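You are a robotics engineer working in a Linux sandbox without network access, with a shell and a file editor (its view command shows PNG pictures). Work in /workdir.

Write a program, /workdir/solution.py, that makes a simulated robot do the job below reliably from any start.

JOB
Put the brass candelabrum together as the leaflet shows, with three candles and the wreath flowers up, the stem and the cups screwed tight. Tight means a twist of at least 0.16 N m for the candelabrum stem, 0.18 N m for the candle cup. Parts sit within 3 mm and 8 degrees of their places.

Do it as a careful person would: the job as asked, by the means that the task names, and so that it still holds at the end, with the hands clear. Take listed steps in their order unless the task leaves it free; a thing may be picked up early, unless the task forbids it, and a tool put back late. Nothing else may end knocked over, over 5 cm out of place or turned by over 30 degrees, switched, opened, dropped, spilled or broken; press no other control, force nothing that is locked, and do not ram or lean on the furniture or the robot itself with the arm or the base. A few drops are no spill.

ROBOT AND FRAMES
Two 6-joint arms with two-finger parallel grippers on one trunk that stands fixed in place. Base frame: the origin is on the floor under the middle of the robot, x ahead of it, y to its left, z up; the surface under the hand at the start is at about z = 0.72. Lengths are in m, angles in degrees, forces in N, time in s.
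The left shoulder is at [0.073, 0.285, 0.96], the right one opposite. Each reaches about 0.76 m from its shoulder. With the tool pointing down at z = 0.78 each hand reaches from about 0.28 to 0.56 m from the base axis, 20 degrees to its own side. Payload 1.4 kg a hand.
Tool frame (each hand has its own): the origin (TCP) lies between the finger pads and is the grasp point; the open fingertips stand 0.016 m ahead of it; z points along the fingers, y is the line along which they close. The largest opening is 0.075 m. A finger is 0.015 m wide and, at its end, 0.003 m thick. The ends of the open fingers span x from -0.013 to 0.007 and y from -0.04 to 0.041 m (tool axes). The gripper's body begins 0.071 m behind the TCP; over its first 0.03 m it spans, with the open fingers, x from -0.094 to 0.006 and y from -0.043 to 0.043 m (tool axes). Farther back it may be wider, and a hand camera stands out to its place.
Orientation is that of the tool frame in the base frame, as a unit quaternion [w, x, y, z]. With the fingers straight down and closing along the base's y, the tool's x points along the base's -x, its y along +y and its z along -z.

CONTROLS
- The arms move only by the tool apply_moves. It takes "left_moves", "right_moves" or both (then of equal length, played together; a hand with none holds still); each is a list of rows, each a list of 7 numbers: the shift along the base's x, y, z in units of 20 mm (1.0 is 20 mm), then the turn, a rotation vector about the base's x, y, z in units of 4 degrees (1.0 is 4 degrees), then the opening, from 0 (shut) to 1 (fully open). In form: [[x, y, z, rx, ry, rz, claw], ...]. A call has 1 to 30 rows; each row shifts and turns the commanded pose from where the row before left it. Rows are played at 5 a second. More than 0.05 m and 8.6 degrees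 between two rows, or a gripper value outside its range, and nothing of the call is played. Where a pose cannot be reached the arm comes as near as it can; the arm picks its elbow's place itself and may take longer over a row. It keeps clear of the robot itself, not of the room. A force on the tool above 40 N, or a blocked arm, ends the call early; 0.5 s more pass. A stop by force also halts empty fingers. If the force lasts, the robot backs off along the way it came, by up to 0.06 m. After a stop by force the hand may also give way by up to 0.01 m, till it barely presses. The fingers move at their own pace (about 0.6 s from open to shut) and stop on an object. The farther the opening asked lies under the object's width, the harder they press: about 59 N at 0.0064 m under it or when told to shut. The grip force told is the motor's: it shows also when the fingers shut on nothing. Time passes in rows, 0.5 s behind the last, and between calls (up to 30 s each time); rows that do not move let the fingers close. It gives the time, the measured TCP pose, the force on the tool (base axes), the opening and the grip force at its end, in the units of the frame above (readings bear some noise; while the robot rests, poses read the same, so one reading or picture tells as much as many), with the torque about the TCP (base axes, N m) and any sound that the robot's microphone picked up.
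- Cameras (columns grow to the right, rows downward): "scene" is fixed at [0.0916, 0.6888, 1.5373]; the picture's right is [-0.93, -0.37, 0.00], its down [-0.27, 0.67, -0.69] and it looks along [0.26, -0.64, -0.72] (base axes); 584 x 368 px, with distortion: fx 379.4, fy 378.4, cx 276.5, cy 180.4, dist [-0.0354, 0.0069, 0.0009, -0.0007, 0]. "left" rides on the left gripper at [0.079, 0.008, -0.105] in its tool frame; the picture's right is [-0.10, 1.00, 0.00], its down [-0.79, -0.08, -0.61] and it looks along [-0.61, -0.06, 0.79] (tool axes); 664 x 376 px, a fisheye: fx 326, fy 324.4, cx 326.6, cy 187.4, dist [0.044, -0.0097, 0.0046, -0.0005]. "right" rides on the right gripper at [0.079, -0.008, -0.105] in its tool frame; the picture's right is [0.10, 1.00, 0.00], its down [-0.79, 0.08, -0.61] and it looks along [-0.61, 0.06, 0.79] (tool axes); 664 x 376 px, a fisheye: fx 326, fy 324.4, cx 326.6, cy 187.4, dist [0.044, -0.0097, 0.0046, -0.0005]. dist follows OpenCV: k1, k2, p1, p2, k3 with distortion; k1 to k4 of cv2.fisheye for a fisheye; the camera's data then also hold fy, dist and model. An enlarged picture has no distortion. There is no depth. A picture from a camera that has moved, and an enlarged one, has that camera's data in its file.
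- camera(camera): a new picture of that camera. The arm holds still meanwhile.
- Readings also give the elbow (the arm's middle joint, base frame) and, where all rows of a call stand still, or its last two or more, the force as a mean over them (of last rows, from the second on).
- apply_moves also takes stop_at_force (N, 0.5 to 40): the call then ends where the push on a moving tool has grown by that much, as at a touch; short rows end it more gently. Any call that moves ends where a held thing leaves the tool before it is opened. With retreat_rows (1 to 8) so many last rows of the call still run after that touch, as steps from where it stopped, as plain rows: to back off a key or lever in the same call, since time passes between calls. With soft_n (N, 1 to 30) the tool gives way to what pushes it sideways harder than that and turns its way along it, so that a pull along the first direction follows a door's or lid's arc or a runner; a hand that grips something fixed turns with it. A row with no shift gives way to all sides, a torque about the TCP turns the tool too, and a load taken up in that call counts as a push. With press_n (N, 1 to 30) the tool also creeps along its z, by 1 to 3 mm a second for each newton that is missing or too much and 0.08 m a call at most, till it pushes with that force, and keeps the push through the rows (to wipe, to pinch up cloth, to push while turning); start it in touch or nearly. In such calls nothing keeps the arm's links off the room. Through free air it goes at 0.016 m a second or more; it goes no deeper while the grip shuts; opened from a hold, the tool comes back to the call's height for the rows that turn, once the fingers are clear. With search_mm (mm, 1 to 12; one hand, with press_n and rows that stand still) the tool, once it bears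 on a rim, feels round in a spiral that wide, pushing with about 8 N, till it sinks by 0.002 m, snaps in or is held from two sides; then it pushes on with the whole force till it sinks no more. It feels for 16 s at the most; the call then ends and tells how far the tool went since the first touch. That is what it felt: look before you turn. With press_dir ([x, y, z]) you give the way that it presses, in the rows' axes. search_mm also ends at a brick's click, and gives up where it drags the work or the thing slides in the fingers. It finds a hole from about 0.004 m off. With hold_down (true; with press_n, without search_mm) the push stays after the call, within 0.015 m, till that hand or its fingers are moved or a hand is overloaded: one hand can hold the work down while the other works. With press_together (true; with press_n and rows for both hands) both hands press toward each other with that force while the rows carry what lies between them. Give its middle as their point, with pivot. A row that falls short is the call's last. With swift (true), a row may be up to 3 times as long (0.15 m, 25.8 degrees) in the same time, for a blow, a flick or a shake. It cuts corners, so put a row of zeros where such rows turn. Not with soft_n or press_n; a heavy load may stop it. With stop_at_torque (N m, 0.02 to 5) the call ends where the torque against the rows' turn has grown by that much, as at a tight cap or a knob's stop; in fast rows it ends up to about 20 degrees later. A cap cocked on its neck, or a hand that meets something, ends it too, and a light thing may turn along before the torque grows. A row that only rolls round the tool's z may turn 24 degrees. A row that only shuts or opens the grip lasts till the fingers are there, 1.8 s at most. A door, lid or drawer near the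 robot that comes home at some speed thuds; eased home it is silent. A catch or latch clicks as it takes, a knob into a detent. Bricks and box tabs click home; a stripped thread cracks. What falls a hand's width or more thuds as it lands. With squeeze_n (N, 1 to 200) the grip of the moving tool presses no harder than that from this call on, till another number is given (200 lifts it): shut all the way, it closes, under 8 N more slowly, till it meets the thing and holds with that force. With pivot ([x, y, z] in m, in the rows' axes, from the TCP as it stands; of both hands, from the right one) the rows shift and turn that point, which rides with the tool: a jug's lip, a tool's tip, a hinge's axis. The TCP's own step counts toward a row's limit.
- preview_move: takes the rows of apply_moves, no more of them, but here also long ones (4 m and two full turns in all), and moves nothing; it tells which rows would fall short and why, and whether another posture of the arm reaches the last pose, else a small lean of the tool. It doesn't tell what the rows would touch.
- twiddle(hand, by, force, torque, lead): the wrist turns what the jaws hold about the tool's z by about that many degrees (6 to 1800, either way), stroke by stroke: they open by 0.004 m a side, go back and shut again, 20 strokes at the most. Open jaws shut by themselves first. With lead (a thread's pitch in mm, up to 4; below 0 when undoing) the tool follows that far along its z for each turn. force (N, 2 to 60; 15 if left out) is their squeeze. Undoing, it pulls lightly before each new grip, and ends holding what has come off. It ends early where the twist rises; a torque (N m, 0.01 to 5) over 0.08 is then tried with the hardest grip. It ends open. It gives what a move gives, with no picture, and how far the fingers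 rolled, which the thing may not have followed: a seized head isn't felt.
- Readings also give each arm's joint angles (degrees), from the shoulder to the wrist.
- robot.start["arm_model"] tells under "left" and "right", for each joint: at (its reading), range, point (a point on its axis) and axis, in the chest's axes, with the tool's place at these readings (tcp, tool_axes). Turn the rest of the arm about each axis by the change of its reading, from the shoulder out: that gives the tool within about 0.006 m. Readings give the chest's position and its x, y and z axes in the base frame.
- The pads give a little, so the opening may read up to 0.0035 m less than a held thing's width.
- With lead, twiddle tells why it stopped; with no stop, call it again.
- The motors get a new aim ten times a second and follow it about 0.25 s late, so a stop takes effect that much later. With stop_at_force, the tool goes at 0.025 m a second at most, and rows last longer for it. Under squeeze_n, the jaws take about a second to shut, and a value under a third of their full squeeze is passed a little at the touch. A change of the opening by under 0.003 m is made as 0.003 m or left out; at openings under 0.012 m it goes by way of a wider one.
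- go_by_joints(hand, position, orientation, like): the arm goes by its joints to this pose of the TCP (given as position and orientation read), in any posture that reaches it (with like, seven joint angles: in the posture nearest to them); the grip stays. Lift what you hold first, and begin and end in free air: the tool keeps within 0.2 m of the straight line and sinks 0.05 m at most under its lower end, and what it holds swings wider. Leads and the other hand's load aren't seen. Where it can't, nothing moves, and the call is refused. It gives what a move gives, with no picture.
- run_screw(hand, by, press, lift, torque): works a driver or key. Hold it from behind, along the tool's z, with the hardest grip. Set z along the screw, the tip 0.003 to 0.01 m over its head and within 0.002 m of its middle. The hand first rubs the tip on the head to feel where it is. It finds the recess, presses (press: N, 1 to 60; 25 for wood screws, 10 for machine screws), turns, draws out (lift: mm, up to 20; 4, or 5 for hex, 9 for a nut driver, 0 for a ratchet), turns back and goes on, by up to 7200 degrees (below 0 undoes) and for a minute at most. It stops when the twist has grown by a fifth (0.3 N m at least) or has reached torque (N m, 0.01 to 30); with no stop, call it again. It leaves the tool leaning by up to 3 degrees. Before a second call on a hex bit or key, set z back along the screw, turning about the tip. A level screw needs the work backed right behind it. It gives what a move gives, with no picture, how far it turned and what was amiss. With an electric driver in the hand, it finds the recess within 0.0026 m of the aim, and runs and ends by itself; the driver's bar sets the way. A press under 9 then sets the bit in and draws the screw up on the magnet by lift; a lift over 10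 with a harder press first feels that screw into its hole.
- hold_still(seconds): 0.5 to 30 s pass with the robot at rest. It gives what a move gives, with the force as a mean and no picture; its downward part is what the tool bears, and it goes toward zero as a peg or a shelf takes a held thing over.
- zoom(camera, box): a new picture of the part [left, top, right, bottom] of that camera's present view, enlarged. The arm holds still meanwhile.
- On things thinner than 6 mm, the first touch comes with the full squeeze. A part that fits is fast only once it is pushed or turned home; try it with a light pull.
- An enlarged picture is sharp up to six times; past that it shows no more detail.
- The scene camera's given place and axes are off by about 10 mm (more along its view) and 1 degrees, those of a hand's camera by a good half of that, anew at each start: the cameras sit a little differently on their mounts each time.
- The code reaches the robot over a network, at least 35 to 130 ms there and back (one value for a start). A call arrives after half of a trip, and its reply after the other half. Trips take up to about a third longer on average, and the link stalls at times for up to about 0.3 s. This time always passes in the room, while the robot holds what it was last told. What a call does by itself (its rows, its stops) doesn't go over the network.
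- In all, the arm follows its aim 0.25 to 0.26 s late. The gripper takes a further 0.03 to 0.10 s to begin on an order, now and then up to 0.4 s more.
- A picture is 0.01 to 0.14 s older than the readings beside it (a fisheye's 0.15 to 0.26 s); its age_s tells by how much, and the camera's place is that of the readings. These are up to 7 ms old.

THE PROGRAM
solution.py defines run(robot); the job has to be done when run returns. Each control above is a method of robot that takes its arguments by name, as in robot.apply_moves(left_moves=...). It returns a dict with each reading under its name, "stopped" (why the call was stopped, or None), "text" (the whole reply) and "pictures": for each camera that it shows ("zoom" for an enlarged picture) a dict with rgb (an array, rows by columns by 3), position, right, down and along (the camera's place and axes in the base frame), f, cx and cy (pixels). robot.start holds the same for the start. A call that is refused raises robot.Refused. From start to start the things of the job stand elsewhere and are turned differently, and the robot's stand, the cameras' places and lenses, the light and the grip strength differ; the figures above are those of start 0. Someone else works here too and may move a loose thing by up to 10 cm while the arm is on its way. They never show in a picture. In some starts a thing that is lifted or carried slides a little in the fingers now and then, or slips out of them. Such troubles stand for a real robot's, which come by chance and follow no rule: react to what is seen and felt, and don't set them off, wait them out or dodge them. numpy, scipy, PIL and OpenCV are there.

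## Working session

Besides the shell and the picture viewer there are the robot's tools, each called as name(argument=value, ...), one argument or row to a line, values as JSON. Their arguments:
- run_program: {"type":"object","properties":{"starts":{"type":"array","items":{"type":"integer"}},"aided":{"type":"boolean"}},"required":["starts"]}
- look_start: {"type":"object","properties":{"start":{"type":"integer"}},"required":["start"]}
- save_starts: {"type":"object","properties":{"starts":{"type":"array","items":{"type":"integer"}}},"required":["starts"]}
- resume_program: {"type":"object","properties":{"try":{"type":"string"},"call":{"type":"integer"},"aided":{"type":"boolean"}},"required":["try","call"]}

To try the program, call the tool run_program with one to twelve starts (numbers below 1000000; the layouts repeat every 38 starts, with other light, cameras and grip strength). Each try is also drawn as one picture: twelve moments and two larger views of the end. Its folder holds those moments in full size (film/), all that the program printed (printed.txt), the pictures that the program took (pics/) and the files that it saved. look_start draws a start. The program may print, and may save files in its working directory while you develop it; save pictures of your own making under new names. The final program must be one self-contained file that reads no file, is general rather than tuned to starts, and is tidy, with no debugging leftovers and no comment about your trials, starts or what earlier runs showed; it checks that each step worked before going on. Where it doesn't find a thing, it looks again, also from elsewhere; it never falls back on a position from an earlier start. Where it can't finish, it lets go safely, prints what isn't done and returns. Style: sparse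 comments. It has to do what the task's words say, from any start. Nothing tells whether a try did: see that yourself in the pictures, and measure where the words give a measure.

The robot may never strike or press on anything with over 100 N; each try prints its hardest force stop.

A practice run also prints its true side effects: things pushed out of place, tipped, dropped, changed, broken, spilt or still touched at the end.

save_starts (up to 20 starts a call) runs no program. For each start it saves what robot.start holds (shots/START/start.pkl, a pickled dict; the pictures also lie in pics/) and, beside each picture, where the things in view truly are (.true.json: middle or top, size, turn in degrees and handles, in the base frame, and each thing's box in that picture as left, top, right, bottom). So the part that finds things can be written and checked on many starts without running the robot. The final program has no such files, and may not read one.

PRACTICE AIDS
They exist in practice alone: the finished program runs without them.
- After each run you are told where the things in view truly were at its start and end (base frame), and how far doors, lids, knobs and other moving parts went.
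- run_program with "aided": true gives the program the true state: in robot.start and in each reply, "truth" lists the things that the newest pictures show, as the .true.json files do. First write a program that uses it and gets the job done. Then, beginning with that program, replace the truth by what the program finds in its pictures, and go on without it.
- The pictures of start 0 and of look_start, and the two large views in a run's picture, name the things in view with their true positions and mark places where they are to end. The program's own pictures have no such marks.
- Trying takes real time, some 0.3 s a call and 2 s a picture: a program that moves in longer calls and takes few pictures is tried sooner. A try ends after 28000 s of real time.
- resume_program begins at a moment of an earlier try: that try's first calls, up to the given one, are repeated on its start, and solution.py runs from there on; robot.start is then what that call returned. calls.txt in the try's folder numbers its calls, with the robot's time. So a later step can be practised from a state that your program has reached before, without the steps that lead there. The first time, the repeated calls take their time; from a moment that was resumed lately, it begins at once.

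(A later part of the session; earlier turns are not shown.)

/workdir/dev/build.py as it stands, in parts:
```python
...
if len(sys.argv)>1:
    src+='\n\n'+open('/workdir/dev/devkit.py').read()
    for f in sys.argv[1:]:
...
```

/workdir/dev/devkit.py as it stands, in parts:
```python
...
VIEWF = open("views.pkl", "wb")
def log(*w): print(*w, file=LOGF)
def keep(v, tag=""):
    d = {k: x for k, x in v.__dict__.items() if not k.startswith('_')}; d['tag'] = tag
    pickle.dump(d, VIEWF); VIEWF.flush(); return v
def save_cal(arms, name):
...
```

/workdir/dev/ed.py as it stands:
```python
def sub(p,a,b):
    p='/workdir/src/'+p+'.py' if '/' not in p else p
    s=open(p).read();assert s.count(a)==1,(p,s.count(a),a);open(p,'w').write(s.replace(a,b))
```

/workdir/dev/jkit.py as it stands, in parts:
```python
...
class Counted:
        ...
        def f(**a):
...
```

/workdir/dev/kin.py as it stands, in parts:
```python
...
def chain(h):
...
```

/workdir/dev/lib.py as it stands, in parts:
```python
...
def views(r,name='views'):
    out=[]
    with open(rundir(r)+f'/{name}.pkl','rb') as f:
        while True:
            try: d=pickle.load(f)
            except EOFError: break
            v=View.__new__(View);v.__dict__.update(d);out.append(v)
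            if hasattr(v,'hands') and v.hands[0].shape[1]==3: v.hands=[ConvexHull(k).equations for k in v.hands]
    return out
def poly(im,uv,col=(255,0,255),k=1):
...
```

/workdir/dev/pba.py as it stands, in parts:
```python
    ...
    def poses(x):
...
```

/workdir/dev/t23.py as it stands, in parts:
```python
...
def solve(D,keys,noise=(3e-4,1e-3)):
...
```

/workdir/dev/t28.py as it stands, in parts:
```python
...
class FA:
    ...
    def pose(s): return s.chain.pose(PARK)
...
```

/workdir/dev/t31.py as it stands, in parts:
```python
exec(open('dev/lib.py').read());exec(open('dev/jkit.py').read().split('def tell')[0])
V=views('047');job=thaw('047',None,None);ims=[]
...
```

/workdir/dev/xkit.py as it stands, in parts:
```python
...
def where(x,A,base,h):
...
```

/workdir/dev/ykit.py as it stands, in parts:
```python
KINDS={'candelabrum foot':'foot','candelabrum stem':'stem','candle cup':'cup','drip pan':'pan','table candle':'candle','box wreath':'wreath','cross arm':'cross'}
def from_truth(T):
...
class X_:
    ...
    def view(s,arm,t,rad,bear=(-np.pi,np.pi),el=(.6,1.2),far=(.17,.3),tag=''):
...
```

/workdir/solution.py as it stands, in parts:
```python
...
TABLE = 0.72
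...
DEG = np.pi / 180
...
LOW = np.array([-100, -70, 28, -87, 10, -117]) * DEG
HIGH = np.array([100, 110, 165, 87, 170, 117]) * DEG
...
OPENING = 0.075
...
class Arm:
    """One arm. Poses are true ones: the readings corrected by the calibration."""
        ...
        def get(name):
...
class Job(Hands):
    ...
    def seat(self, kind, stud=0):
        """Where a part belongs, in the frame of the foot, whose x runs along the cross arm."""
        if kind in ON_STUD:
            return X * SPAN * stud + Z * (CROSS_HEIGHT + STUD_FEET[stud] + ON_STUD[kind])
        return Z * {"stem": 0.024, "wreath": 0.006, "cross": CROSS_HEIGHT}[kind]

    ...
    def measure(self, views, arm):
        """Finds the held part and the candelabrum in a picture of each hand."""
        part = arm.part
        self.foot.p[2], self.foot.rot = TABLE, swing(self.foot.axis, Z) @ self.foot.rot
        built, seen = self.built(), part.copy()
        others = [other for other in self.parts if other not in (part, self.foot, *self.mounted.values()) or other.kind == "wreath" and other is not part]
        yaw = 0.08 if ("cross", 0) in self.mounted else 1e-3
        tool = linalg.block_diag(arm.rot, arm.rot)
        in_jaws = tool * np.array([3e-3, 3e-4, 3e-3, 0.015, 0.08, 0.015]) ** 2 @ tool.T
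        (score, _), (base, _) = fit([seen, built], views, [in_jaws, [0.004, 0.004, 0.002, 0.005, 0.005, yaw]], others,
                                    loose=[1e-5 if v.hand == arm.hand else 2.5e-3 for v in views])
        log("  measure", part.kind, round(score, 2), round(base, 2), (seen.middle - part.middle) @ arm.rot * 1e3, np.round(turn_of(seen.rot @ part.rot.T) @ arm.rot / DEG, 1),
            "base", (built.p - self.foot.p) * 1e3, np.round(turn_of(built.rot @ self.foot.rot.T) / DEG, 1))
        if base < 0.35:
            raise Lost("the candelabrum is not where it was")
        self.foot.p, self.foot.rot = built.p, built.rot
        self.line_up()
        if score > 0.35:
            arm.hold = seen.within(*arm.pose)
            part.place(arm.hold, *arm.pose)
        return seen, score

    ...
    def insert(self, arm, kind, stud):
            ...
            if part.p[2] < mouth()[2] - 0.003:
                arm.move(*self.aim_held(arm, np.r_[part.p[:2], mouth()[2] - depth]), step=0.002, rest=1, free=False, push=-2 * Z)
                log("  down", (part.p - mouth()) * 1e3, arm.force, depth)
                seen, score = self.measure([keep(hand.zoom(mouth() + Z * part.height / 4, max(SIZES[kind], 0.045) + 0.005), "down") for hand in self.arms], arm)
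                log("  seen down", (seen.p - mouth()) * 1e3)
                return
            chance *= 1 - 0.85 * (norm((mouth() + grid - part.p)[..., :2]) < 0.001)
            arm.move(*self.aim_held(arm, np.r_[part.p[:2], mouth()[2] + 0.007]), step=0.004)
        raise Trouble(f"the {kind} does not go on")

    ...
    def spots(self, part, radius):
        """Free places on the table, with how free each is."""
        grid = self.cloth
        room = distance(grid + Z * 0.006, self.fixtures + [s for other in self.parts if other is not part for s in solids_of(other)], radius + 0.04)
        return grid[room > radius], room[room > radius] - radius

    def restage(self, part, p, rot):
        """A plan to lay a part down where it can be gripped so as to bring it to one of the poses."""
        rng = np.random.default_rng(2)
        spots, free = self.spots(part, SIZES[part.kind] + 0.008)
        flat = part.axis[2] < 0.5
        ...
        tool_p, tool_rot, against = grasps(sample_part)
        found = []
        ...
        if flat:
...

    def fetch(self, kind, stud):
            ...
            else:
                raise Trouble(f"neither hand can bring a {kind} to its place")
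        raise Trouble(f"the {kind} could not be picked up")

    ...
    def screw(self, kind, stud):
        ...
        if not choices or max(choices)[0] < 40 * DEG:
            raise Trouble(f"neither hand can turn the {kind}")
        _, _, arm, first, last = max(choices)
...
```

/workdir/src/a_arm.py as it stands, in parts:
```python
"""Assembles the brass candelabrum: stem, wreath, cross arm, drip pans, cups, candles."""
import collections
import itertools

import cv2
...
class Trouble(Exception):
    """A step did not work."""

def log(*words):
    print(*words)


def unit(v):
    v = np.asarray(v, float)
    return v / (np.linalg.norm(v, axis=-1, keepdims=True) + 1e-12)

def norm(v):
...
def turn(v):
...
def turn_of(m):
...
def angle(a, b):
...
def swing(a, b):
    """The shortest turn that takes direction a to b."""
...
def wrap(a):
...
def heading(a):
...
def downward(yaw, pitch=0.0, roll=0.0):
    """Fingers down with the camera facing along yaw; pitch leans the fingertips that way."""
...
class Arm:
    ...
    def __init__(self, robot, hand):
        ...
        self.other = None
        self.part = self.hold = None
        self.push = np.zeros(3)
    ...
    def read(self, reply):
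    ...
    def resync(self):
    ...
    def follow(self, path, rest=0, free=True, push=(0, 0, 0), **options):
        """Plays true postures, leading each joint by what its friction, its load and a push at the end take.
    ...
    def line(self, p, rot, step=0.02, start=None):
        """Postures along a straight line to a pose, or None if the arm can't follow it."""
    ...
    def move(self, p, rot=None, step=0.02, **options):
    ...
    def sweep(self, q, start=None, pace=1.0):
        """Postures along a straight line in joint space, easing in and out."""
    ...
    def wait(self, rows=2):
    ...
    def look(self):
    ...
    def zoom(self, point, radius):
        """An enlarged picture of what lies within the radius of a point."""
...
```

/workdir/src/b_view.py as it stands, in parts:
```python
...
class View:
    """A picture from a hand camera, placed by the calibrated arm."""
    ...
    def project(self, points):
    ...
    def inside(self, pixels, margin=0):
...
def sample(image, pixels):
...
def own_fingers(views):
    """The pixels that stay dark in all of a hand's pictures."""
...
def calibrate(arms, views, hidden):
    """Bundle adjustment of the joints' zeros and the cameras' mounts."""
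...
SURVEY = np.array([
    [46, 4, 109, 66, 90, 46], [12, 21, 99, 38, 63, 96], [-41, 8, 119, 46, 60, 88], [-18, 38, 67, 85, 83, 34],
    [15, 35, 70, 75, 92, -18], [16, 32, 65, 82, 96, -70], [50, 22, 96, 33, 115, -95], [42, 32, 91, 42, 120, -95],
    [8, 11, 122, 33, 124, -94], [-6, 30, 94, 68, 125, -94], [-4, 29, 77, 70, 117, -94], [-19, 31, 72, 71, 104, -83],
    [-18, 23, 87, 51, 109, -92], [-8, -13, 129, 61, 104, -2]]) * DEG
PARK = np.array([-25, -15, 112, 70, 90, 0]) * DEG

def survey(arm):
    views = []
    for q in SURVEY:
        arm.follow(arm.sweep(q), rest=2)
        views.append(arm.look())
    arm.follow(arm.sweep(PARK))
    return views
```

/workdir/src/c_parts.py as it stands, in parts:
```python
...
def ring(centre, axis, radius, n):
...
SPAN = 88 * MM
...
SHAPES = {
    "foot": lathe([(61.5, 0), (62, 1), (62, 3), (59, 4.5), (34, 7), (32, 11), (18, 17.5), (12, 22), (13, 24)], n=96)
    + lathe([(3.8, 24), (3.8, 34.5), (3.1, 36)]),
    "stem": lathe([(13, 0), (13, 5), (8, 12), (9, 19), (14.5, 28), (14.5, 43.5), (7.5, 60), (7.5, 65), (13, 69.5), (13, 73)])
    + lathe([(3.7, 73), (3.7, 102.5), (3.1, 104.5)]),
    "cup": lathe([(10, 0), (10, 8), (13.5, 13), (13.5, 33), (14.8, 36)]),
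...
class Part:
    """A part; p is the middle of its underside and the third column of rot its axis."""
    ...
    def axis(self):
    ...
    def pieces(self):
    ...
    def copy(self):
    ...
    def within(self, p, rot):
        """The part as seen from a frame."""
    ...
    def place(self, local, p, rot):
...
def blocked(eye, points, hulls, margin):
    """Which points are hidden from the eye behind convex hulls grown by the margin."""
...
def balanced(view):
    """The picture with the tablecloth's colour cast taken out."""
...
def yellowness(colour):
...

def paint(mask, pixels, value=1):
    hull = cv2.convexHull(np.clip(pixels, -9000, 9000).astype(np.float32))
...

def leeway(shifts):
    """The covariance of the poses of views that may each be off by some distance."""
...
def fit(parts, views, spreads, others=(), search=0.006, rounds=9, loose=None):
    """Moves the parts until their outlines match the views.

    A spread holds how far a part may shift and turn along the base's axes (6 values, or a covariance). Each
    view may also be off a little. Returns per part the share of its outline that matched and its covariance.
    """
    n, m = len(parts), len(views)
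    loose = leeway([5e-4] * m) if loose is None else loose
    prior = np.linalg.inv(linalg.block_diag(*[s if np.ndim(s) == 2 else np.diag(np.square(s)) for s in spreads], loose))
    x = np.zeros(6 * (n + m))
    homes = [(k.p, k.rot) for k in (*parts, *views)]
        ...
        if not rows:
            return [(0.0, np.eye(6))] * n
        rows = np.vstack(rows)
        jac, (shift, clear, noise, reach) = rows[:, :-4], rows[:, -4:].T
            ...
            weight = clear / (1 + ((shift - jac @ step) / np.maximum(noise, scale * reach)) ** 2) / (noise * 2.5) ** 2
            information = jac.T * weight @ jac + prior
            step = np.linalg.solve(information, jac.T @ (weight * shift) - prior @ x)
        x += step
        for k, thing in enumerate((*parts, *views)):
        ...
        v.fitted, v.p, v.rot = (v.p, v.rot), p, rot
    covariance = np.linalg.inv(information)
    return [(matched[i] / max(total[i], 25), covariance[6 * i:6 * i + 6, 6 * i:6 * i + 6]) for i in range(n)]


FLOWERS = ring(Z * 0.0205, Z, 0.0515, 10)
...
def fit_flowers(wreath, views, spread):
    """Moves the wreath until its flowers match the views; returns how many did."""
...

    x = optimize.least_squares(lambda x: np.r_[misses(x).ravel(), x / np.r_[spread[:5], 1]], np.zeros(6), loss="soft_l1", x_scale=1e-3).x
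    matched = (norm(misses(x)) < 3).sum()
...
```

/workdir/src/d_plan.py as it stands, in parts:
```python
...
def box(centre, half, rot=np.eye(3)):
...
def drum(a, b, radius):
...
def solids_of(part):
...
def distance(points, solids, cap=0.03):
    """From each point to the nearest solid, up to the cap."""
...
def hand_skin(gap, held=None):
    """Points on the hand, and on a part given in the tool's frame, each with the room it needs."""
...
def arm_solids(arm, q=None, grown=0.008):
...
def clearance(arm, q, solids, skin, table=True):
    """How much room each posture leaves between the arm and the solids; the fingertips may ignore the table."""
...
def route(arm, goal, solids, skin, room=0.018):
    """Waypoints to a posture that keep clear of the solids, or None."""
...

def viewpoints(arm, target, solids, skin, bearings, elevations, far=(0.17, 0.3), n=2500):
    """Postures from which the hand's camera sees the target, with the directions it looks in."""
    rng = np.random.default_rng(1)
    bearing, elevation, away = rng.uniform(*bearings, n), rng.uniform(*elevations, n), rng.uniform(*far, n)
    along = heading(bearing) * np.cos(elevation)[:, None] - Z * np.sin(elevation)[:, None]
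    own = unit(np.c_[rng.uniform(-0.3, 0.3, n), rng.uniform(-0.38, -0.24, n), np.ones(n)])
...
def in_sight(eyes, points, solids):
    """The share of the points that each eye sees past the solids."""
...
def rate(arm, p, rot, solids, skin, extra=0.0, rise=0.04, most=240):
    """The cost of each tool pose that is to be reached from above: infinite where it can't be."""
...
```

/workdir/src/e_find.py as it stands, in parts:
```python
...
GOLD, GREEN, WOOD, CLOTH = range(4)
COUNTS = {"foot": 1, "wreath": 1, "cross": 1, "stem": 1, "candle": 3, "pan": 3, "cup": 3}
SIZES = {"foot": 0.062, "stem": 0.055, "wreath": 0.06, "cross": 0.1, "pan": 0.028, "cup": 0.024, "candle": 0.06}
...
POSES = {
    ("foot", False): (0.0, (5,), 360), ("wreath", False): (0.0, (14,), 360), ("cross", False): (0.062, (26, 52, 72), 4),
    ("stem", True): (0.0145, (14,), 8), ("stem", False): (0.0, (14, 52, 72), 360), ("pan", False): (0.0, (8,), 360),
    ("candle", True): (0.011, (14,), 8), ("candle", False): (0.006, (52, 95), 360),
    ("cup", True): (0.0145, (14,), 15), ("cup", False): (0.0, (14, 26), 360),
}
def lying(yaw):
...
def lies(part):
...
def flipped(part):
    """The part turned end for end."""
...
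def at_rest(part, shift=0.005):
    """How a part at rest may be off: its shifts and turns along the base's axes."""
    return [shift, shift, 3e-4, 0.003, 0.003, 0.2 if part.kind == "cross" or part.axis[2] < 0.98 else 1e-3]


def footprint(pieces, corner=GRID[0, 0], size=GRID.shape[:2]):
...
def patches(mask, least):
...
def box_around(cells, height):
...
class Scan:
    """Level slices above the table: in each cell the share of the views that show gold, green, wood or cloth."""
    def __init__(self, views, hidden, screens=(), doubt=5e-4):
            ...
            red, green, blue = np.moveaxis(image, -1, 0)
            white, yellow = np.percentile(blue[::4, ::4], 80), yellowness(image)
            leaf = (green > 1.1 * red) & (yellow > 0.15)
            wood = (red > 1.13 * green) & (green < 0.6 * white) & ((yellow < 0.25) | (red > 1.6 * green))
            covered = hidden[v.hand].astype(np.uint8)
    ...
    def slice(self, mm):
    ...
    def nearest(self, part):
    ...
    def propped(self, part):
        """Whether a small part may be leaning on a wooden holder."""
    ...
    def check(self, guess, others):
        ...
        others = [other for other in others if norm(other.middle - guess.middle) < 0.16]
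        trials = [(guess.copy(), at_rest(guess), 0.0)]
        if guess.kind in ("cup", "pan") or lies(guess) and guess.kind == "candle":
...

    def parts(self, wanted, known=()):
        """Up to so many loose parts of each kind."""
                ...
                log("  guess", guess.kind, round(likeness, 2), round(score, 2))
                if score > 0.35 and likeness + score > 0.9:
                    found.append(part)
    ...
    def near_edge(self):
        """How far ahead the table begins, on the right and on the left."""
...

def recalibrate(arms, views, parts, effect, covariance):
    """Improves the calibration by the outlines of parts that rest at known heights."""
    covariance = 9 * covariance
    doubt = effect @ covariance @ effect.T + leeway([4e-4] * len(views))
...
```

```bash
cd /workdir && cp -r src /tmp/src_old && python3 - <<'E'
exec(open('/workdir/dev/ed.py').read())
# parts
sub('c_parts','''def paint(mask''','''def leafy(colour):
    return (colour[..., 1] > 1.1 * colour[..., 0]) & (yellowness(colour) > 0.15)


def paint(mask''')
sub('c_parts','''    prior = np.linalg.inv(linalg.block_diag(*[s if np.ndim(s) == 2 else np.diag(np.square(s)) for s in spreads], loose))
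''','''    prior = np.linalg.inv(linalg.block_diag(*spreads, loose))
''')
sub('c_parts','''    A spread holds how far a part may shift and turn along the base's axes (6 values, or a covariance). Each
    view may also be off a little. Returns per part the share of its outline that matched and its covariance.
''','''    A spread is the covariance of a part's shifts and turns along the base's axes, loose that of all the views;
    the pose that suits a view best is left in its "fitted". Returns the share of each outline that matched.
''')
sub('c_parts','''            return [(0.0, np.eye(6))] * n
''','''            break
''')
sub('c_parts','''            information = jac.T * weight @ jac + prior
            step = np.linalg.solve(information, jac.T @ (weight * shift) - prior @ x)
''','''            step = np.linalg.solve(jac.T * weight @ jac + prior, jac.T @ (weight * shift) - prior @ x)
''')
sub('c_parts','''    covariance = np.linalg.inv(information)
    return [(matched[i] / max(total[i], 25), covariance[6 * i:6 * i + 6, 6 * i:6 * i + 6]) for i in range(n)]
''','''    return matched / np.maximum(total, 25)


def seek(parts, views, spreads, others=(), loose=None):
    """Like fit, but starts anew from farther off while the match is poor."""
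    rng = np.random.default_rng(0)
    best = [part.copy() for part in parts]
    scores = fit(best, views, spreads, others, loose=loose)
    for _ in range(10):
        if scores.min() > 0.52:
            break
        trials = [part.copy() for part in (*best,)]
        k = scores.argmin()
        x = 2.5 * rng.multivariate_normal(np.zeros(6), spreads[k])
        trials[k].rot = turn(x[3:]) @ parts[k].rot
        trials[k].p = parts[k].middle + x[:3] - trials[k].axis * trials[k].height / 2
        again = fit(trials, views, [6 * s for s in spreads], others, 0.009, loose=loose)
        if again.sum() > scores.sum() + 0.08:
            best, scores = trials, again
    for part, found in zip(parts, best):
        part.p, part.rot = found.p, found.rot
    return scores
''')
sub('c_parts','trials = [part.copy() for part in (*best,)]','trials = [part.copy() for part in best]')
sub('c_parts','''def leeway(''','''def spread_of(shift, rise, lean, spin):
    return np.diag(np.square([shift, shift, rise, lean, lean, spin]))


def leeway(''')
sub('c_parts','x / np.r_[spread[:5], 1]]','x / np.r_[np.sqrt(np.diag(spread)[:5]), 1]]')
# finding
sub('e_find','''    """How a part at rest may be off: its shifts and turns along the base's axes."""
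    return [shift, shift, 3e-4, 0.003, 0.003, 0.2 if part.kind == "cross" or part.axis[2] < 0.98 else 1e-3]
''','''    return spread_of(shift, 3e-4, 0.003, 0.2 if part.kind == "cross" or part.axis[2] < 0.98 else 1e-3)
''')
sub('e_find','''            white, yellow = np.percentile(blue[::4, ::4], 80), yellowness(image)
            leaf = (green > 1.1 * red) & (yellow > 0.15)
''','''            white, yellow, leaf = np.percentile(blue[::4, ::4], 80), yellowness(image), leafy(image)
''')
s=open('/workdir/src/e_find.py').read()
a=s.index('        trials = [(guess.copy()');b=s.index('    def parts(')
s=s[:a]+'''        starts = [guess, flipped(guess)] if guess.kind == "cup" or guess.kind == "candle" and lies(guess) else [guess]
        trials = [(part, at_rest(part), 0.0 if part.axis[2] > -0.5 else 0.05) for part in starts]
        if self.propped(guess):
            trials += [(Part(part.kind, part.p + Z * 0.004, part.rot), spread_of(0.005, 0.005, 0.2, 0.2), 0.06) for part in starts]
        loose = leeway([self.doubt] * len(views))
        scores = [fit([part], views, [spread], others, 0.005, 7, loose)[0] - handicap for part, spread, handicap in trials]
        log("   check", guess.kind, np.round(scores, 2), trials[np.argmax(scores)][0].middle)
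        return max(scores), trials[np.argmax(scores)][0]

'''+s[b:]
s=s.replace('if score > 0.35 and likeness + score > 0.9:','if score > 0.35 and likeness + score > 1.05:')
s=s.replace('''

def recalibrate(''','''
    def holders(self, parts):
        """Solids for the wooden things; their heights follow from what they hold."""
        solids = []
        for cells in self.wood:
            slab = box_around(cells, 0.2)
            held = {part.kind: part for part in parts if distance(part.p + Z * 0.02, [slab]) < -0.008}
            if "cross" in held:
                solids += [box_around(cells, 0.012), drum(held["cross"].at(-0.06), held["cross"].at(0.016), 0.012)]
            else:
                solids.append(box_around(cells, 0.026 if "candle" in held else 0.008 if slab.centre[1] < 0.25 else 0.13))
        return solids

    def clutter(self, parts):
        """Solids for the yellow things that are none of the parts."""
        known = ndimage.binary_dilation(footprint([piece for part in parts for piece in part.pieces()]), iterations=3)
        known |= ndimage.binary_dilation(footprint([piece for part in parts for piece in part.pieces() if piece[:, 2].max() > TABLE + 0.04]), iterations=6)
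        solids, standing = [], ~known
        for mm, top in ((14, 0.024), (26, 0.045), (52, 0.07), (72, 0.095), (95, 0.14)):
            standing = standing & (self.slice(mm)[..., GOLD] > 0.75)
            solids += [box_around(cells, top) for cells in patches(standing, 12 if mm < 20 else 40)]
            standing = ndimage.binary_dilation(standing, iterations=3) & ~known
        return solids


def recalibrate(''')
open('/workdir/src/e_find.py','w').write(s)
sub('b_view','''def survey(arm):
    views = []
    for q in SURVEY:
        arm.follow(arm.sweep(q), rest=2)
        views.append(arm.look())
    arm.follow(arm.sweep(PARK))
    return views
''','''def survey(arm):
    views = []
    for q in SURVEY:
        arm.follow(arm.sweep(q), rest=2)
        views.append(arm.look())
    arm.follow(arm.sweep(PARK))
    return views
''')
E
cat > src/f_hands.py <<'E'


# ---------------------------------------------------------------- handling

Grip = collections.namedtuple("Grip", "height width force")
GRIPS = {
    "foot": Grip(0.0395, 0.008, 60), "stem": Grip(0.036, 0.029, 60), "wreath": Grip(0.01, 0.02, 8),
    "cross": Grip(0.013, 0.026, 60), "pan": Grip(0.012, 0.053, 20), "cup": Grip(0.021, 0.027, 40),
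    "candle": Grip(0.08, 0.022, 18),
}
WREATH_WALL = 0.046
YAWS = np.arange(-180, 180, 10) * DEG
Plan = collections.namedtuple("Plan", "cost arm hold goal")


class Lost(Trouble):
    """A part is not where it was thought to be."""


def opening_for(kind):
    return GRIPS[kind].width + 0.02


def release_for(kind):
    return GRIPS[kind].width + (0.008 if kind == "wreath" else 0.012)


def grasps(part):
    """Tool poses that grip a part across its axis, and what speaks against each."""
    frame = part.rot
    if part.kind != "cross" and part.axis[2] < 0.98:
        frame = np.c_[unit(Z - part.axis * part.axis[2]), unit(np.cross(part.axis, Z)), part.axis]
    spins = np.array([0, np.pi]) if part.kind == "cross" else YAWS
    tilts = np.arange(-150, 151, 5 if lies(part) or part.kind == "cross" else 10) * DEG
    spin, tilt = (a.ravel() for a in np.meshgrid(spins, tilts))
    rot = frame @ downward(spin, tilt)
    keep = (rot[:, 2, 2] < -np.cos(61 * DEG)) & (np.abs(rot[:, 2, 1]) < np.sin(24 * DEG))
    rot, tilt = rot[keep], tilt[keep]
    p = np.tile(part.at(GRIPS[part.kind].height), (len(rot), 1))
    if part.kind == "wreath":
        p = np.vstack([p + s * WREATH_WALL * rot[:, :, 1] for s in (1, -1)])
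        rot, tilt = np.vstack([rot @ turn(X * s * 14 * DEG) for s in (1, -1)]), np.r_[tilt, tilt]
        p = p - 0.007 * rot[:, :, 2]
    tips = hand_skin(opening_for(part.kind))
    lift = np.maximum(TABLE + 0.0005 - p[:, 2] - (rot[:, 2] @ tips[tips[:, 2] > 0, :3].T).min(1), 0)
    against = 2.5 * np.abs(rot[:, 2, 1]) + 30 * lift + (0 if lies(part) else 0.3 * np.abs(tilt))
    return p + np.outer(lift, Z), rot, np.where(lift < 0.009, against, np.inf)


def tool_for(hold, p, rot):
    """The tool poses that bring a held part to the given poses."""
    tool = rot @ hold.rot.T
    return p - tool @ hold.p, tool


class Hands:
    """Both arms, with what is known of the things around them."""

    def __init__(self, robot):
        self.arms = left, right = Arm(robot, "left"), Arm(robot, "right")
        left.other, right.other = right, left
        self.parts, self.fixtures, self.clutter = [], [], []
        self.rng = np.random.default_rng(0)
        self.setbacks = 0

    def solids(self, arm, skip=(), other=None):
        parts = [solid for part in self.parts if part not in (*skip, arm.part) for solid in solids_of(part)]
        return self.fixtures + self.clutter + parts + arm_solids(arm.other, other)

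    def travel(self, arm, goal, rest=1):
        if np.abs(goal - arm.q).max() < 2 * DEG:
            return
        stops = route(arm, goal, self.solids(arm), hand_skin(arm.gap, arm.hold))
        if stops is None:
            raise Trouble(f"the {arm.hand} arm finds no clear way")
        pace = 0.6 if arm.part and arm.part.kind == "foot" else 1.0
        path = np.vstack([arm.sweep(b, a, pace) for a, b in zip([arm.q, *stops], stops)])
        stopped = arm.follow(path, rest=rest)
        if stopped:
            raise Trouble(f"the {arm.hand} arm was {stopped}")

    def park(self, arm):
        self.travel(arm, PARK, rest=0)

    def watch(self, arm, points, elevations, skip=(), prefer=None):
        """Brings a hand's camera to where it sees the points, if it can."""
        solids, skin = self.solids(arm), hand_skin(arm.gap, arm.hold)
        q, along, cost = viewpoints(arm, points.mean(0), solids, skin, elevations, self.rng)
        if not len(q):
            return
        p, rot = arm.chain.pose(q)
        cost = cost + 3 * (1 - in_sight(p + rot @ arm.eye, points, self.solids(arm, skip))) + 0.05 * norm(q - arm.q)
        for k in np.argsort(cost + (prefer(along) if prefer else 0))[:3]:
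            if route(arm, q[k], solids, skin) is not None:
                log("  watch", arm.hand, np.round(along[k], 2), round(cost[k], 2))
                return self.travel(arm, q[k], rest=2)

    def plan(self, part, p, rot, extra=0.0, rise=0.04):
        """The cheapest way to grip a part and bring it to one of the given poses, or None."""
        plans = []
        tool_p, tool_rot, against = grasps(part)
        against = against + 0.4 * self.setbacks * self.rng.random(len(against))
        for arm in self.arms:
            cost = rate(arm, tool_p, tool_rot, self.solids(arm, other=PARK), hand_skin(opening_for(part.kind)), against, most=1000)
            holds = {}
            for k in np.argsort(cost)[:np.isfinite(cost).sum()]:
                hold = part.within(tool_p[k], tool_rot[k])
                holds.setdefault((*np.round(hold.axis * 30), round(hold.p[1] / 0.04)), (cost[k], hold))
            if not holds:
                continue
            holds = list(holds.values())
            tools = (np.concatenate(a) for a in zip(*[tool_for(hold, p, rot) for _, hold in holds]))
            before = np.concatenate([np.broadcast_to(c + extra, len(p)) for c, _ in holds])
            cost = rate(arm, *tools, self.solids(arm, [part], PARK), hand_skin(release_for(part.kind)), before, rise)
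            k, j = divmod(cost.argmin(), len(p))
            if np.isfinite(cost.min()):
                plans.append(Plan(cost.min(), arm, holds[k][1], Part(part.kind, p[j], rot[j])))
        return min(plans, key=lambda plan: plan.cost, default=None)

    def refine(self, part, view):
        """Corrects the pose of a part that is at rest."""
        trial = part.copy()
        if part.kind == "wreath":
            points = ring(part.at(0.014), part.axis, 0.044, 60)
            pixels = view.project(points)
            seen = view.inside(pixels) & ~blocked(view.p, points, view.hands, 0.003)
            score = (leafy(sample(balanced(view), pixels)) & seen).sum() / max(seen.sum(), 1) - 0.15
            flowers = fit_flowers(trial, [view], at_rest(part))
            log("  flowers", flowers)
        else:
            near = [other for other in self.parts if other is not part and norm(other.p - part.p) < 0.2]
            score, = seek([trial], [view], [at_rest(part)], near)
        log("  refine", part.kind, round(score, 2), (trial.middle - part.middle) * 1e3)
        if score < 0.4:
            raise Lost(f"the {part.kind} is not where it was")
        part.p, part.rot = trial.p, trial.rot

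    def pick(self, arm, part, hold):
        """Grips and lifts a part; returns False if it lies so differently that a new plan is needed."""
        grip = GRIPS[part.kind]
        self.park(arm.other)
        arm.grip(opening_for(part.kind))
        p, rot = tool_for(hold, part.p, part.rot)
        top = max(piece[:, 2].max() for piece in part.pieces())
        for rise in (np.clip(top + 0.026 - p[2], 0.04, 0.07), 0.04):
            q, room = arm.solve(p + Z * rise, rot)
            if room > DEG and clearance(arm, q, self.solids(arm), hand_skin(arm.gap)) > 0.002:
                break
        self.travel(arm, q, rest=2)
        before = part.copy()
        self.refine(part, arm.zoom(part.middle, SIZES[part.kind] + 0.015))
        if norm(part.middle - before.middle) > 0.006 or angle(part.axis, before.axis) > 10 * DEG:
            return False
        p, rot = tool_for(hold, part.p, swing(before.axis, part.axis) @ before.rot if part.kind == "wreath" else part.rot)
        if arm.move(p, rot, step=0.012, rest=1, free=False):
            raise Lost(f"the hand met something on its way to the {part.kind}")
        if norm(arm.p - p) > 0.0025:
            arm.move(p, rot, rest=1, free=False)
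        log("pick", part.kind, arm.hand, (arm.p - p) * 1e3, "tilt", np.round(angle(hold.axis, -Z) / DEG), hold.p)
        if norm(arm.p - p) < 0.006:
            arm.grip(0, grip.force)
            arm.wait(3)
        log("  gap", arm.gap, arm.grip_force)
        if not -0.004 < arm.gap - grip.width < (0.011 if part.kind == "wreath" else 0.004) or arm.opening:
            raise Lost(f"the fingers missed the {part.kind}")
        seen = part.within(*arm.pose)
        spin = swing(seen.axis, seen.axis * [1, part.kind == "wreath", 1])
        centre = seen.at(grip.height) * [1, 0, 1] + Y * hold.at(grip.height)[1]
        arm.part, arm.origin = part, part.copy()
        arm.hold = Part(part.kind, centre - spin @ seen.axis * grip.height, spin @ seen.rot)
        arm.move(p + Z * 0.04, rot, step=0.01, rest=1)
        self.check_hold(arm)
        return True

    def check_hold(self, arm):
        part = arm.part
        if part and arm.gap < GRIPS[part.kind].width * 0.45:
            arm.part = arm.hold = None
            raise Lost(f"the {part.kind} slipped out")

    def bring(self, arm, goal, rise):
        """Carries the held part to above its goal."""
        q, room = arm.solve(*tool_for(arm.hold, goal.p + Z * rise, goal.rot))
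        if room < -DEG:
            raise Trouble(f"the {arm.hand} arm can't bring the {goal.kind} to its place")
        self.travel(arm, q)
        self.check_hold(arm)

    def let_go(self, arm):
        part, arm.part, arm.hold = arm.part, None, None
        arm.follow(arm.q, free=False)
        arm.grip(max(release_for(part.kind), arm.gap + 0.008))
        self.withdraw(arm)

    def withdraw(self, arm):
        """Takes the hand up and away from what is near its fingers."""
        p, rot = arm.pose
        ways = []
        for way, far in itertools.product((Z, unit(Z - rot[:, 2]), -rot[:, 2]), (0.045, 0.025)):
            path = arm.line(p + way * far, rot, 0.012)
            if path is not None:
                free = np.minimum(clearance(arm, path, self.solids(arm), hand_skin(arm.gap, arm.hold)), 0.012)
                ways.append((-free.mean() - 0.1 * far, len(ways), path))
        if ways:
            arm.follow(min(ways)[2], rest=1)

    def set_down(self, arm, goal):
        part = arm.part
        self.bring(arm, goal, 0.035)
        arm.move(*tool_for(arm.hold, goal.p + Z * 0.006, goal.rot), step=0.01)
        arm.move(*tool_for(arm.hold, goal.p - Z * 0.002, goal.rot), step=0.004, rest=1, free=False)
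        self.check_hold(arm)
        arm.part, arm.hold = part, arm.hold
        rest = Part(part.kind, [*part.p[:2], goal.p[2]], swing(part.axis, goal.axis) @ part.rot)
        self.let_go(arm)
        part.p, part.rot = rest.p, rest.rot
E
sed -i '/        arm.part, arm.hold = part, arm.hold/d' src/f_hands.py
python3 - <<'E'
exec(open('/workdir/dev/ed.py').read())
sub('d_plan','def viewpoints(arm, target, solids, skin, bearings, elevations, far=(0.17, 0.3), n=2500):','def viewpoints(arm, target, solids, skin, elevations, rng, n=2500):')
sub('d_plan','''    rng = np.random.default_rng(1)
    bearing, elevation, away = rng.uniform(*bearings, n), rng.uniform(*elevations, n), rng.uniform(*far, n)
''','''    bearing, elevation, away = rng.uniform(-np.pi, np.pi, n), rng.uniform(*elevations, n) * DEG, rng.uniform(0.17, 0.32, n)
''')
sub('a_arm','self.part = self.hold = None','self.part = self.hold = self.origin = None')
E
cat > src/g_job.py <<'E'


# ---------------------------------------------------------------- the job

STEPS = [("foot", 0), ("stem", 0), ("wreath", 0), ("cross", 0), ("pan", 1), ("pan", -1), ("pan", 0),
         ("cup", 0), ("cup", 1), ("cup", -1), ("candle", 1), ("candle", -1), ("candle", 0)]
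HEIGHTS = {"stem": 0.024, "wreath": 0.006, "cross": 0.097}
STUD_HEIGHTS = {0: 0.117, 1: 0.093, -1: 0.093}
ON_STUD = {"pan": 0.0, "cup": 0.003, "candle": 0.017}
SLIDE = {"stem": 0.008, "wreath": 0.008, "cross": 0.0315, "pan": 0.012, "cup": 0.005, "candle": 0.022}
SHORT = {"stem": 0.004, "cup": 0.004, "wreath": 0.004}
KNOBS = {"stem": (0.076, 0.026), "cup": (0.034, 0.0296)}
PITCH = 0.00125
RUN_UP = 900 * DEG
TIGHT = 0.33


class Job(Hands):
    def __init__(self, robot):
        super().__init__(robot)
        self.foot = self.hidden = self.edge = self.wall = None
        self.mounted, self.done = {}, set()
        self.turned = collections.defaultdict(float)

    # -- the room

    def explore(self):
        """Calibrates the arms and finds the things on the table."""
        for arm in self.arms:
            arm.follow(arm.sweep(PARK))
        arms = {arm.hand: arm for arm in self.arms}
        seen = {arm.hand: survey(arm) for arm in self.arms}
        self.hidden = {hand: own_fingers(views) for hand, views in seen.items()}
        views = seen["left"] + seen["right"]
        doubt = calibrate(arms, views, self.hidden)
        scan = Scan(views, self.hidden, doubt=0.002)
        recalibrate(arms, views, [part for part in scan.parts(COUNTS) if part.kind not in ("wreath", "pan") and not scan.propped(part)], *doubt)
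        keep(views, "survey")
        self.take_in(Scan(views, self.hidden))

    def take_in(self, scan):
        known = [part for part in self.parts if part in (self.foot, *self.mounted.values(), *(arm.part for arm in self.arms))]
        self.parts = known + scan.parts({kind: n - sum(part.kind == kind for part in known) for kind, n in COUNTS.items()}, known)
        self.foot = next((part for part in self.parts if part.kind == "foot"), None)
        self.clutter = scan.clutter(self.parts)
        self.fixtures = self.fixtures + [new for new in scan.holders(self.parts) if distance(new.centre * [1, 1, 0] + Z * (TABLE + 0.004), self.fixtures) > 0]
        if self.edge is None and self.parts:
            edges = scan.near_edge()
            places = np.array([part.middle for part in self.parts])
            self.edge, self.wall = max(edges), max(min(edges) + 0.385, places[:, 0].max() + 0.03)
            self.fixtures += [box((self.wall + 0.2, 0, 0.85), (0.2, 1, 0.135)),
                              box((0.5, min(places[:, 1].min() - 0.06, -0.46) - 0.3, 0.74), (0.4, 0.3, 0.035)),
                              box((0.5, max(places[:, 1].max() + 0.12, 0.5) + 0.3, 0.78), (0.3, 0.3, 0.07))]
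        log("scene", [(part.kind, np.round(part.middle, 3).tolist(), round(angle(part.axis, Z) / DEG)) for part in self.parts], self.edge, self.wall)

    def look_again(self):
        """Looks over the table from new places, and finds the candelabrum and the loose parts anew."""
        views = []
        for arm in self.arms:
            if arm.part:
                self.park(arm)
        for arm in (arm for arm in self.arms if not arm.part):
            self.park(arm.other)
            arm.grip(OPENING)
            for q in np.clip(SURVEY + self.rng.normal(0, 3 * DEG, SURVEY.shape), LOW + 4 * DEG, HIGH - 4 * DEG):
                solids, skin = self.solids(arm), hand_skin(OPENING)
                if clearance(arm, q, solids, skin) > 0.02 and arm.chain.pose(q)[0][2] > TABLE + 0.13 and route(arm, q, solids, skin) is not None:
                    self.travel(arm, q, rest=2)
                    views.append(arm.look())
            self.park(arm)
        keep(views, "again")
        if len(views) < 4:
            raise Trouble("the hands find no places to look from")
        if self.foot and all(arm.part is not self.foot for arm in self.arms):
            self.find_candelabrum(Scan(views, self.hidden))
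        if all(arm.part is None for arm in self.arms):
            self.take_in(Scan(views, self.hidden, self.built().pieces()[len(SHAPES["foot"]):] if self.mounted else ()))

    def find_candelabrum(self, scan):
        self.level()
        guesses = sorted([*scan.guesses("foot", False), *scan.guesses("wreath", False)], key=lambda pair: -pair[0])
        spins = np.arange(0, 180, 10) * DEG if ("cross", 0) in self.mounted else [0.0]
        others = [part for key, part in self.mounted.items() if key[0] == "wreath"]
        home, best = self.foot.copy(), (0.3, None)
        for p, spin in itertools.product([home.p] + [guess.p for _, guess in guesses[:3]], wrap(2 * np.array(spins)) / 2):
            self.foot.p, self.foot.rot = p, turn(Z * spin) @ home.rot
            self.line_up()
            built = self.built()
            score, = fit([built], scan.nearest(built)[:4], [self.steadiness()], others, 0.008, 6)
            if score > best[0]:
                best = score, built
            if score > 0.55:
                break
        log("candelabrum", round(best[0], 2), best[1] and (best[1].p - home.p) * 1e3)
        self.foot.p, self.foot.rot = (best[1] or home).p, (best[1] or home).rot
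        self.line_up()
        if best[1] is None:
            raise Lost("the candelabrum is not to be seen")

    # -- the candelabrum

    def seat(self, kind, stud=0):
        """Where a part belongs, in the frame of the foot, whose x runs along the cross arm."""
        return X * SPAN * stud + Z * (STUD_HEIGHTS[stud] + ON_STUD[kind] if kind in ON_STUD else HEIGHTS[kind])

    def place_of(self, kind, stud=0):
        return self.foot.p + self.foot.rot @ self.seat(kind, stud)

    def level(self):
        self.foot.p, self.foot.rot = np.r_[self.foot.p[:2], TABLE], swing(self.foot.axis, Z) @ self.foot.rot

    def line_up(self):
        for key, part in self.mounted.items():
            part.p, part.rot = self.place_of(*key), self.foot.rot

    def steadiness(self):
        return spread_of(0.004, 0.002, 0.005, 0.08 if ("cross", 0) in self.mounted else 1e-3)

    def built(self, without=None):
        """What has been put together, but for the wreath, as one part."""
        keys = [key for key, part in self.mounted.items() if key[0] != "wreath" and part is not without]
        return Part("foot", self.foot.p, self.foot.rot, SHAPES["foot"] + [piece + self.seat(*key) for key in keys for piece in SHAPES[key[0]]])

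    def measure(self, arm, part):
        """Finds the candelabrum and a part near it in a picture of each hand; returns whether the part was seen."""
        wreath = part.kind == "wreath"
        views = [hand.zoom(part.at(min(part.height / 4, 0.02)), max(SIZES[part.kind], 0.045) + (0.015 if wreath else 0.005)) for hand in self.arms]
        keep(views, part.kind)
        loose = leeway([1e-5 if hand is arm else 2e-3 for hand in self.arms])
        self.level()
        built, seen = self.built(part), part.copy()
        brass = (self.foot, *self.mounted.values(), part)
        others = [other for other in self.parts if other not in brass or other.kind == "wreath"]
        spread = spread_of(0.003, 0.003, 0.04, 0.1 if part.kind == "cross" else 1e-3)
        if arm.part is part:
            tool = linalg.block_diag(arm.rot, arm.rot)
            spread = tool * np.square([3e-3, 3e-3 if wreath else 3e-4, 3e-3, 0.015, 0.08, 0.015]) @ tool.T
        if wreath:
            base, = fit([built], views, [self.steadiness()], others, loose=loose)
            for v in views:
                v.p, v.rot = v.fitted
            score = fit_flowers(seen, views, spread_of(0.004, 0.002, 0.04, 1) if arm.part else spread_of(0.005, 0.001, 0.01, 1)) / 8
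        else:
            score, base = seek([seen, built], views, [spread, self.steadiness()], others, loose)
        log("  measure", part.kind, round(score, 2), round(base, 2), np.round((seen.middle - part.middle) @ arm.rot * 1e3, 1), np.round(turn_of(swing(part.axis, seen.axis)) @ arm.rot / DEG, 1), "base", np.round((built.p - self.foot.p) * 1e3, 1), np.round(turn_of(built.rot @ self.foot.rot.T) / DEG, 1))
        if base < 0.35:
            raise Lost("the candelabrum is not where it was")
        self.foot.p, self.foot.rot = built.p, built.rot
        self.line_up()
        if score > 0.35:
            part.p, part.rot = seen.p, seen.rot
            if arm.part is part:
                arm.hold = seen.within(*arm.pose)
        return score > 0.35

    def second_view(self, arm, kind, stud):
        """Sets the other hand's camera to look at a seat, across the jaws of this one."""
        skip = [self.foot] + [part for key, part in self.mounted.items() if key[1] == stud or key[0] == "cross"]
        skip += [part for part in self.parts if part is arm.part or norm(part.p - self.place_of(kind, stud)) < 0.02]
        if kind == "wreath":
            return self.watch(arm.other, self.place_of(kind) + FLOWERS, (46, 62), [part for part in skip if part.kind in ("foot", "wreath")])
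        points = np.vstack([ring(self.mouth(kind, stud) + Z * h, Z, 0.016, 4) for h in (-0.012, 0.004)])
        jaws, row = arm.rot[:, 1], self.foot.rot[:, 0] * (kind in ON_STUD)
        self.watch(arm.other, points, (10, 45), skip, lambda along: 2.5 * (1 - np.abs(along @ jaws)) - 2 * along[:, 2] + 1.5 * (along @ row) ** 6)

    def mouth(self, kind, stud):
        """Where a part first meets its stud or cup."""
        return self.place_of(kind, stud) + Z * (SLIDE[kind] + SHORT.get(kind, 0))

    def sits(self, arm, kind, stud, part):
        """Whether a part that has been let go is seen in its place."""
        if not self.measure(arm, part):
            raise Lost(f"the {kind} is not to be seen in its place")
        off = part.p - self.place_of(kind, stud)
        log("  sits", kind, off * 1e3, round(angle(part.axis, Z) / DEG, 1))
        return norm(off[:2]) < 0.002 + 0.001 * (kind != "wreath") and off[2] < 0.003 and angle(part.axis, Z) < 7 * DEG

    # -- where to build

    def spots(self, part, radius):
        """Free places on the table, with how free each is."""
        xs, ys = np.arange(self.edge + radius + 0.01, self.wall - radius, 0.01), np.arange(-0.4, 0.4, 0.01)
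        grid = np.stack(np.meshgrid(xs, ys, TABLE), -1).reshape(-1, 3)
        solids = self.fixtures + self.clutter + [s for other in self.parts if other is not part for s in solids_of(other)]
        room = np.minimum(distance(grid + Z * 0.004, solids, radius + 0.04), distance(grid + Z * 0.03, solids, radius + 0.04))
        return grid[room > radius], room[room > radius] - radius

    def stud_cost(self, p):
        """How ill places suit a stud: for reach, and for what stands or lies around them."""
        small = [part for part in self.parts if part.kind in ON_STUD]
        reach = np.array([norm((p - arm.chain.points[0])[..., :2]) for arm in self.arms])
        supplier = int(sum(part.p[1] for part in small) < 0)
        cost = np.maximum(reach.min(0) / 0.04 - 10.5, 0) ** 2 + np.maximum(reach[supplier] / 0.08 - 5.5, 0) ** 2
        cost += np.maximum(8 - p[..., 0] / 0.04, 0) ** 2 + np.maximum(3 - (self.wall - p[..., 0]) / 0.04, 0) ** 2
        for part in small:
            cost += np.maximum((3.4 if part.kind == "candle" else 2.4) - norm((p - part.middle)[..., :2]) / 0.04, 0) ** 2 / 2
        return cost

    def cross_cost(self, p):
        return sum(self.stud_cost(p[..., None, :] + s * SPAN * heading(YAWS)) for s in (1, -1))

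    def set_foot(self):
        """Moves the foot to where both hands can work on it, unless it is there."""
        for _ in range(4):
            spots, free = self.spots(self.foot, SIZES["foot"] + 0.008)
            spots, free = np.vstack([self.foot.p, spots]), np.r_[0.01, free]
            reach = np.max([norm((spots - arm.chain.points[0])[:, :2]) for arm in self.arms], 0)
            cost = 2 * self.stud_cost(spots) + self.cross_cost(spots).min(1) + np.maximum(reach / 0.04 - 11, 0) ** 2 + np.maximum(1 - free / 0.025, 0)
            best = 1 + np.argsort(cost[1:])[:30]
            log("spot", np.round(spots[0], 3), round(cost[0], 1), np.round(spots[best[:1]], 3), cost[best[:1]])
            arm = next((arm for arm in self.arms if arm.part), None)
            if not arm and cost[0] < cost.min() + 1.5:
                return
            p, rot = spots[best].repeat(12, 0), np.tile(turn(np.outer(YAWS[::3], Z)), (len(best), 1, 1))
            if not arm:
                plan = self.plan(self.foot, p, rot, cost[best].repeat(12))
                if plan is None:
                    return
                if not self.pick(plan.arm, self.foot, plan.hold):
                    continue
                arm = plan.arm
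            self.set_down(arm, self.goal_for(arm, p, rot, cost[best].repeat(12), 0.04))
            return self.refine(self.foot, arm.zoom(self.foot.middle, 0.08))
        raise Trouble("the foot could not be picked up")

    # -- fetching

    def goals(self, kind, stud):
        """The poses in which a part may be brought to its seat, their extra costs and the height it comes from."""
        rot = turn(np.outer(YAWS, Z))
        p = np.tile(self.place_of(kind, stud) + Z * SHORT.get(kind, 0), (len(rot), 1))
        return p, rot, self.cross_cost(self.foot.p) if kind == "cross" else 0.0, 0.135 if kind == "wreath" else 0.02 + SLIDE[kind]

    def goal_for(self, arm, p, rot, extra, rise):
        """The best of the poses for the part as it is held; if there is none, the part is put back."""
        kind = arm.part.kind
        cost = rate(arm, *tool_for(arm.hold, p, rot), self.solids(arm, other=PARK), hand_skin(release_for(kind)) - [0, 0, 0, 0.002], extra, rise)
        if not np.isfinite(cost.min()):
            self.set_down(arm, arm.origin)
            raise Trouble(f"the {kind} can't be brought to its place as it is held")
        return Part(kind, p[cost.argmin()], rot[cost.argmin()])

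    def restage(self, part, p, rot, extra, rise):
        """A plan to lay a part down where it can be gripped so as to bring it to one of the poses."""
        spots, free = self.spots(part, SIZES[part.kind] + 0.008)
        flat = lies(part)
        model = Part(part.kind, Z * (TABLE + flat * POSES[part.kind, flat][0]), lying(0) if flat else np.eye(3))
        tool_p, tool_rot, against = grasps(model)
        usable = np.flatnonzero(np.isfinite(against) & (np.abs(tool_rot[:, 0, 1]) < 0.01) & (tool_rot[:, 1, 1] > (-1.1 if flat else 0)) & (np.abs(tool_rot[:, 2, 1]) < 0.3))
        skin = hand_skin(opening_for(part.kind))
        found = []
        for arm, k in itertools.product(self.arms, usable if len(spots) else ()):
            hold, solids = model.within(tool_p[k], tool_rot[k]), self.solids(arm, [part], PARK)
            after = against[k] + rate(arm, *tool_for(hold, p, rot), solids, skin, extra, rise).min()
            if np.isfinite(after):
                at, rots = self.rng.integers(len(spots), size=500), turn(np.outer(self.rng.uniform(-np.pi, np.pi, 500), Z)) @ model.rot
                places = spots[at] + (model.p[2] - TABLE) * Z - flat * rots[:, :, 2] * part.height / 2
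                wide = skin + [0, 0, 0, 0.003] * (skin[:, 3:] > 0.0025)
                cost = rate(arm, *tool_for(hold, places, rots), solids, wide, after + 0.5 * np.maximum(1 - free[at] / 0.03, 0) ** 2, most=60)
                found += [(cost[j], places[j], rots[j]) for j in np.flatnonzero(np.isfinite(cost))]
        if not found:
            return None
        cost, places, rots = (np.array(a) for a in zip(*sorted(found, key=lambda f: f[0])[:300]))
        if flat:
            part.rot = swing(lying(np.arctan2(part.axis[1], part.axis[0]))[:, 2], part.axis) @ lying(np.arctan2(part.axis[1], part.axis[0]))
        return self.plan(part, places, rots, 1.5 * cost)

    def fetch(self, kind, stud):
        """Picks up a loose part of a kind; returns the arm that holds it."""
        for _ in range(6):
            goals = self.goals(kind, stud)
            loose = [part for part in self.parts if part.kind == kind and part not in self.mounted.values()]
            loose = [part for part in loose if norm(part.p - self.place_of(kind, stud)) < 0.04] or loose
            if not loose:
                raise Lost(f"no loose {kind} is to be seen")
            plans = [(plan, part) for part in loose if (plan := self.plan(part, *goals))]
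            if plans:
                plan, part = min(plans, key=lambda pair: pair[0].cost)
                log("plan", kind, stud, round(plan.cost, 2), plan.arm.hand)
                if self.pick(plan.arm, part, plan.hold):
                    return plan.arm
                continue
            plans = ((plan, part) for part in loose if kind != "cross" and (plan := self.restage(part, *goals)))
            plan, part = next(plans, (None, None))
            if plan is None:
                raise Trouble(f"neither hand can bring a {kind} to its place")
            log("restage", kind, round(plan.cost, 2), plan.arm.hand, plan.goal.p, plan.goal.axis)
            if self.pick(plan.arm, part, plan.hold):
                self.set_down(plan.arm, plan.goal)
        raise Trouble(f"the {kind} could not be picked up")

    # -- fitting together

    def carry(self, arm, p, **options):
        """Moves the held part, upright, in a straight line."""
        part = arm.part
        arm.move(*tool_for(arm.hold, p, swing(part.axis, Z) @ part.rot), **options)
        self.check_hold(arm)

    def lay_wreath(self, arm):
        """Centres the held wreath just above the foot."""
        wreath = arm.part
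        for attempt in range(16):
            aim = self.place_of("wreath") + Z * SHORT["wreath"]
            if attempt and norm((wreath.p - aim)[:2]) < 0.0007 + 5e-5 * attempt and abs(wreath.p[2] - aim[2]) < 0.0025:
                self.measure(arm, wreath)
                log("  wreath", attempt, (wreath.p - self.place_of("wreath")) * 1e3)
                if norm((wreath.p - self.place_of("wreath"))[:2]) < 0.0012:
                    return
            elif not attempt:
                self.measure(arm, wreath)
            self.carry(arm, self.place_of("wreath") + Z * SHORT["wreath"], step=0.004, rest=1)

    def insert(self, arm, kind, stud):
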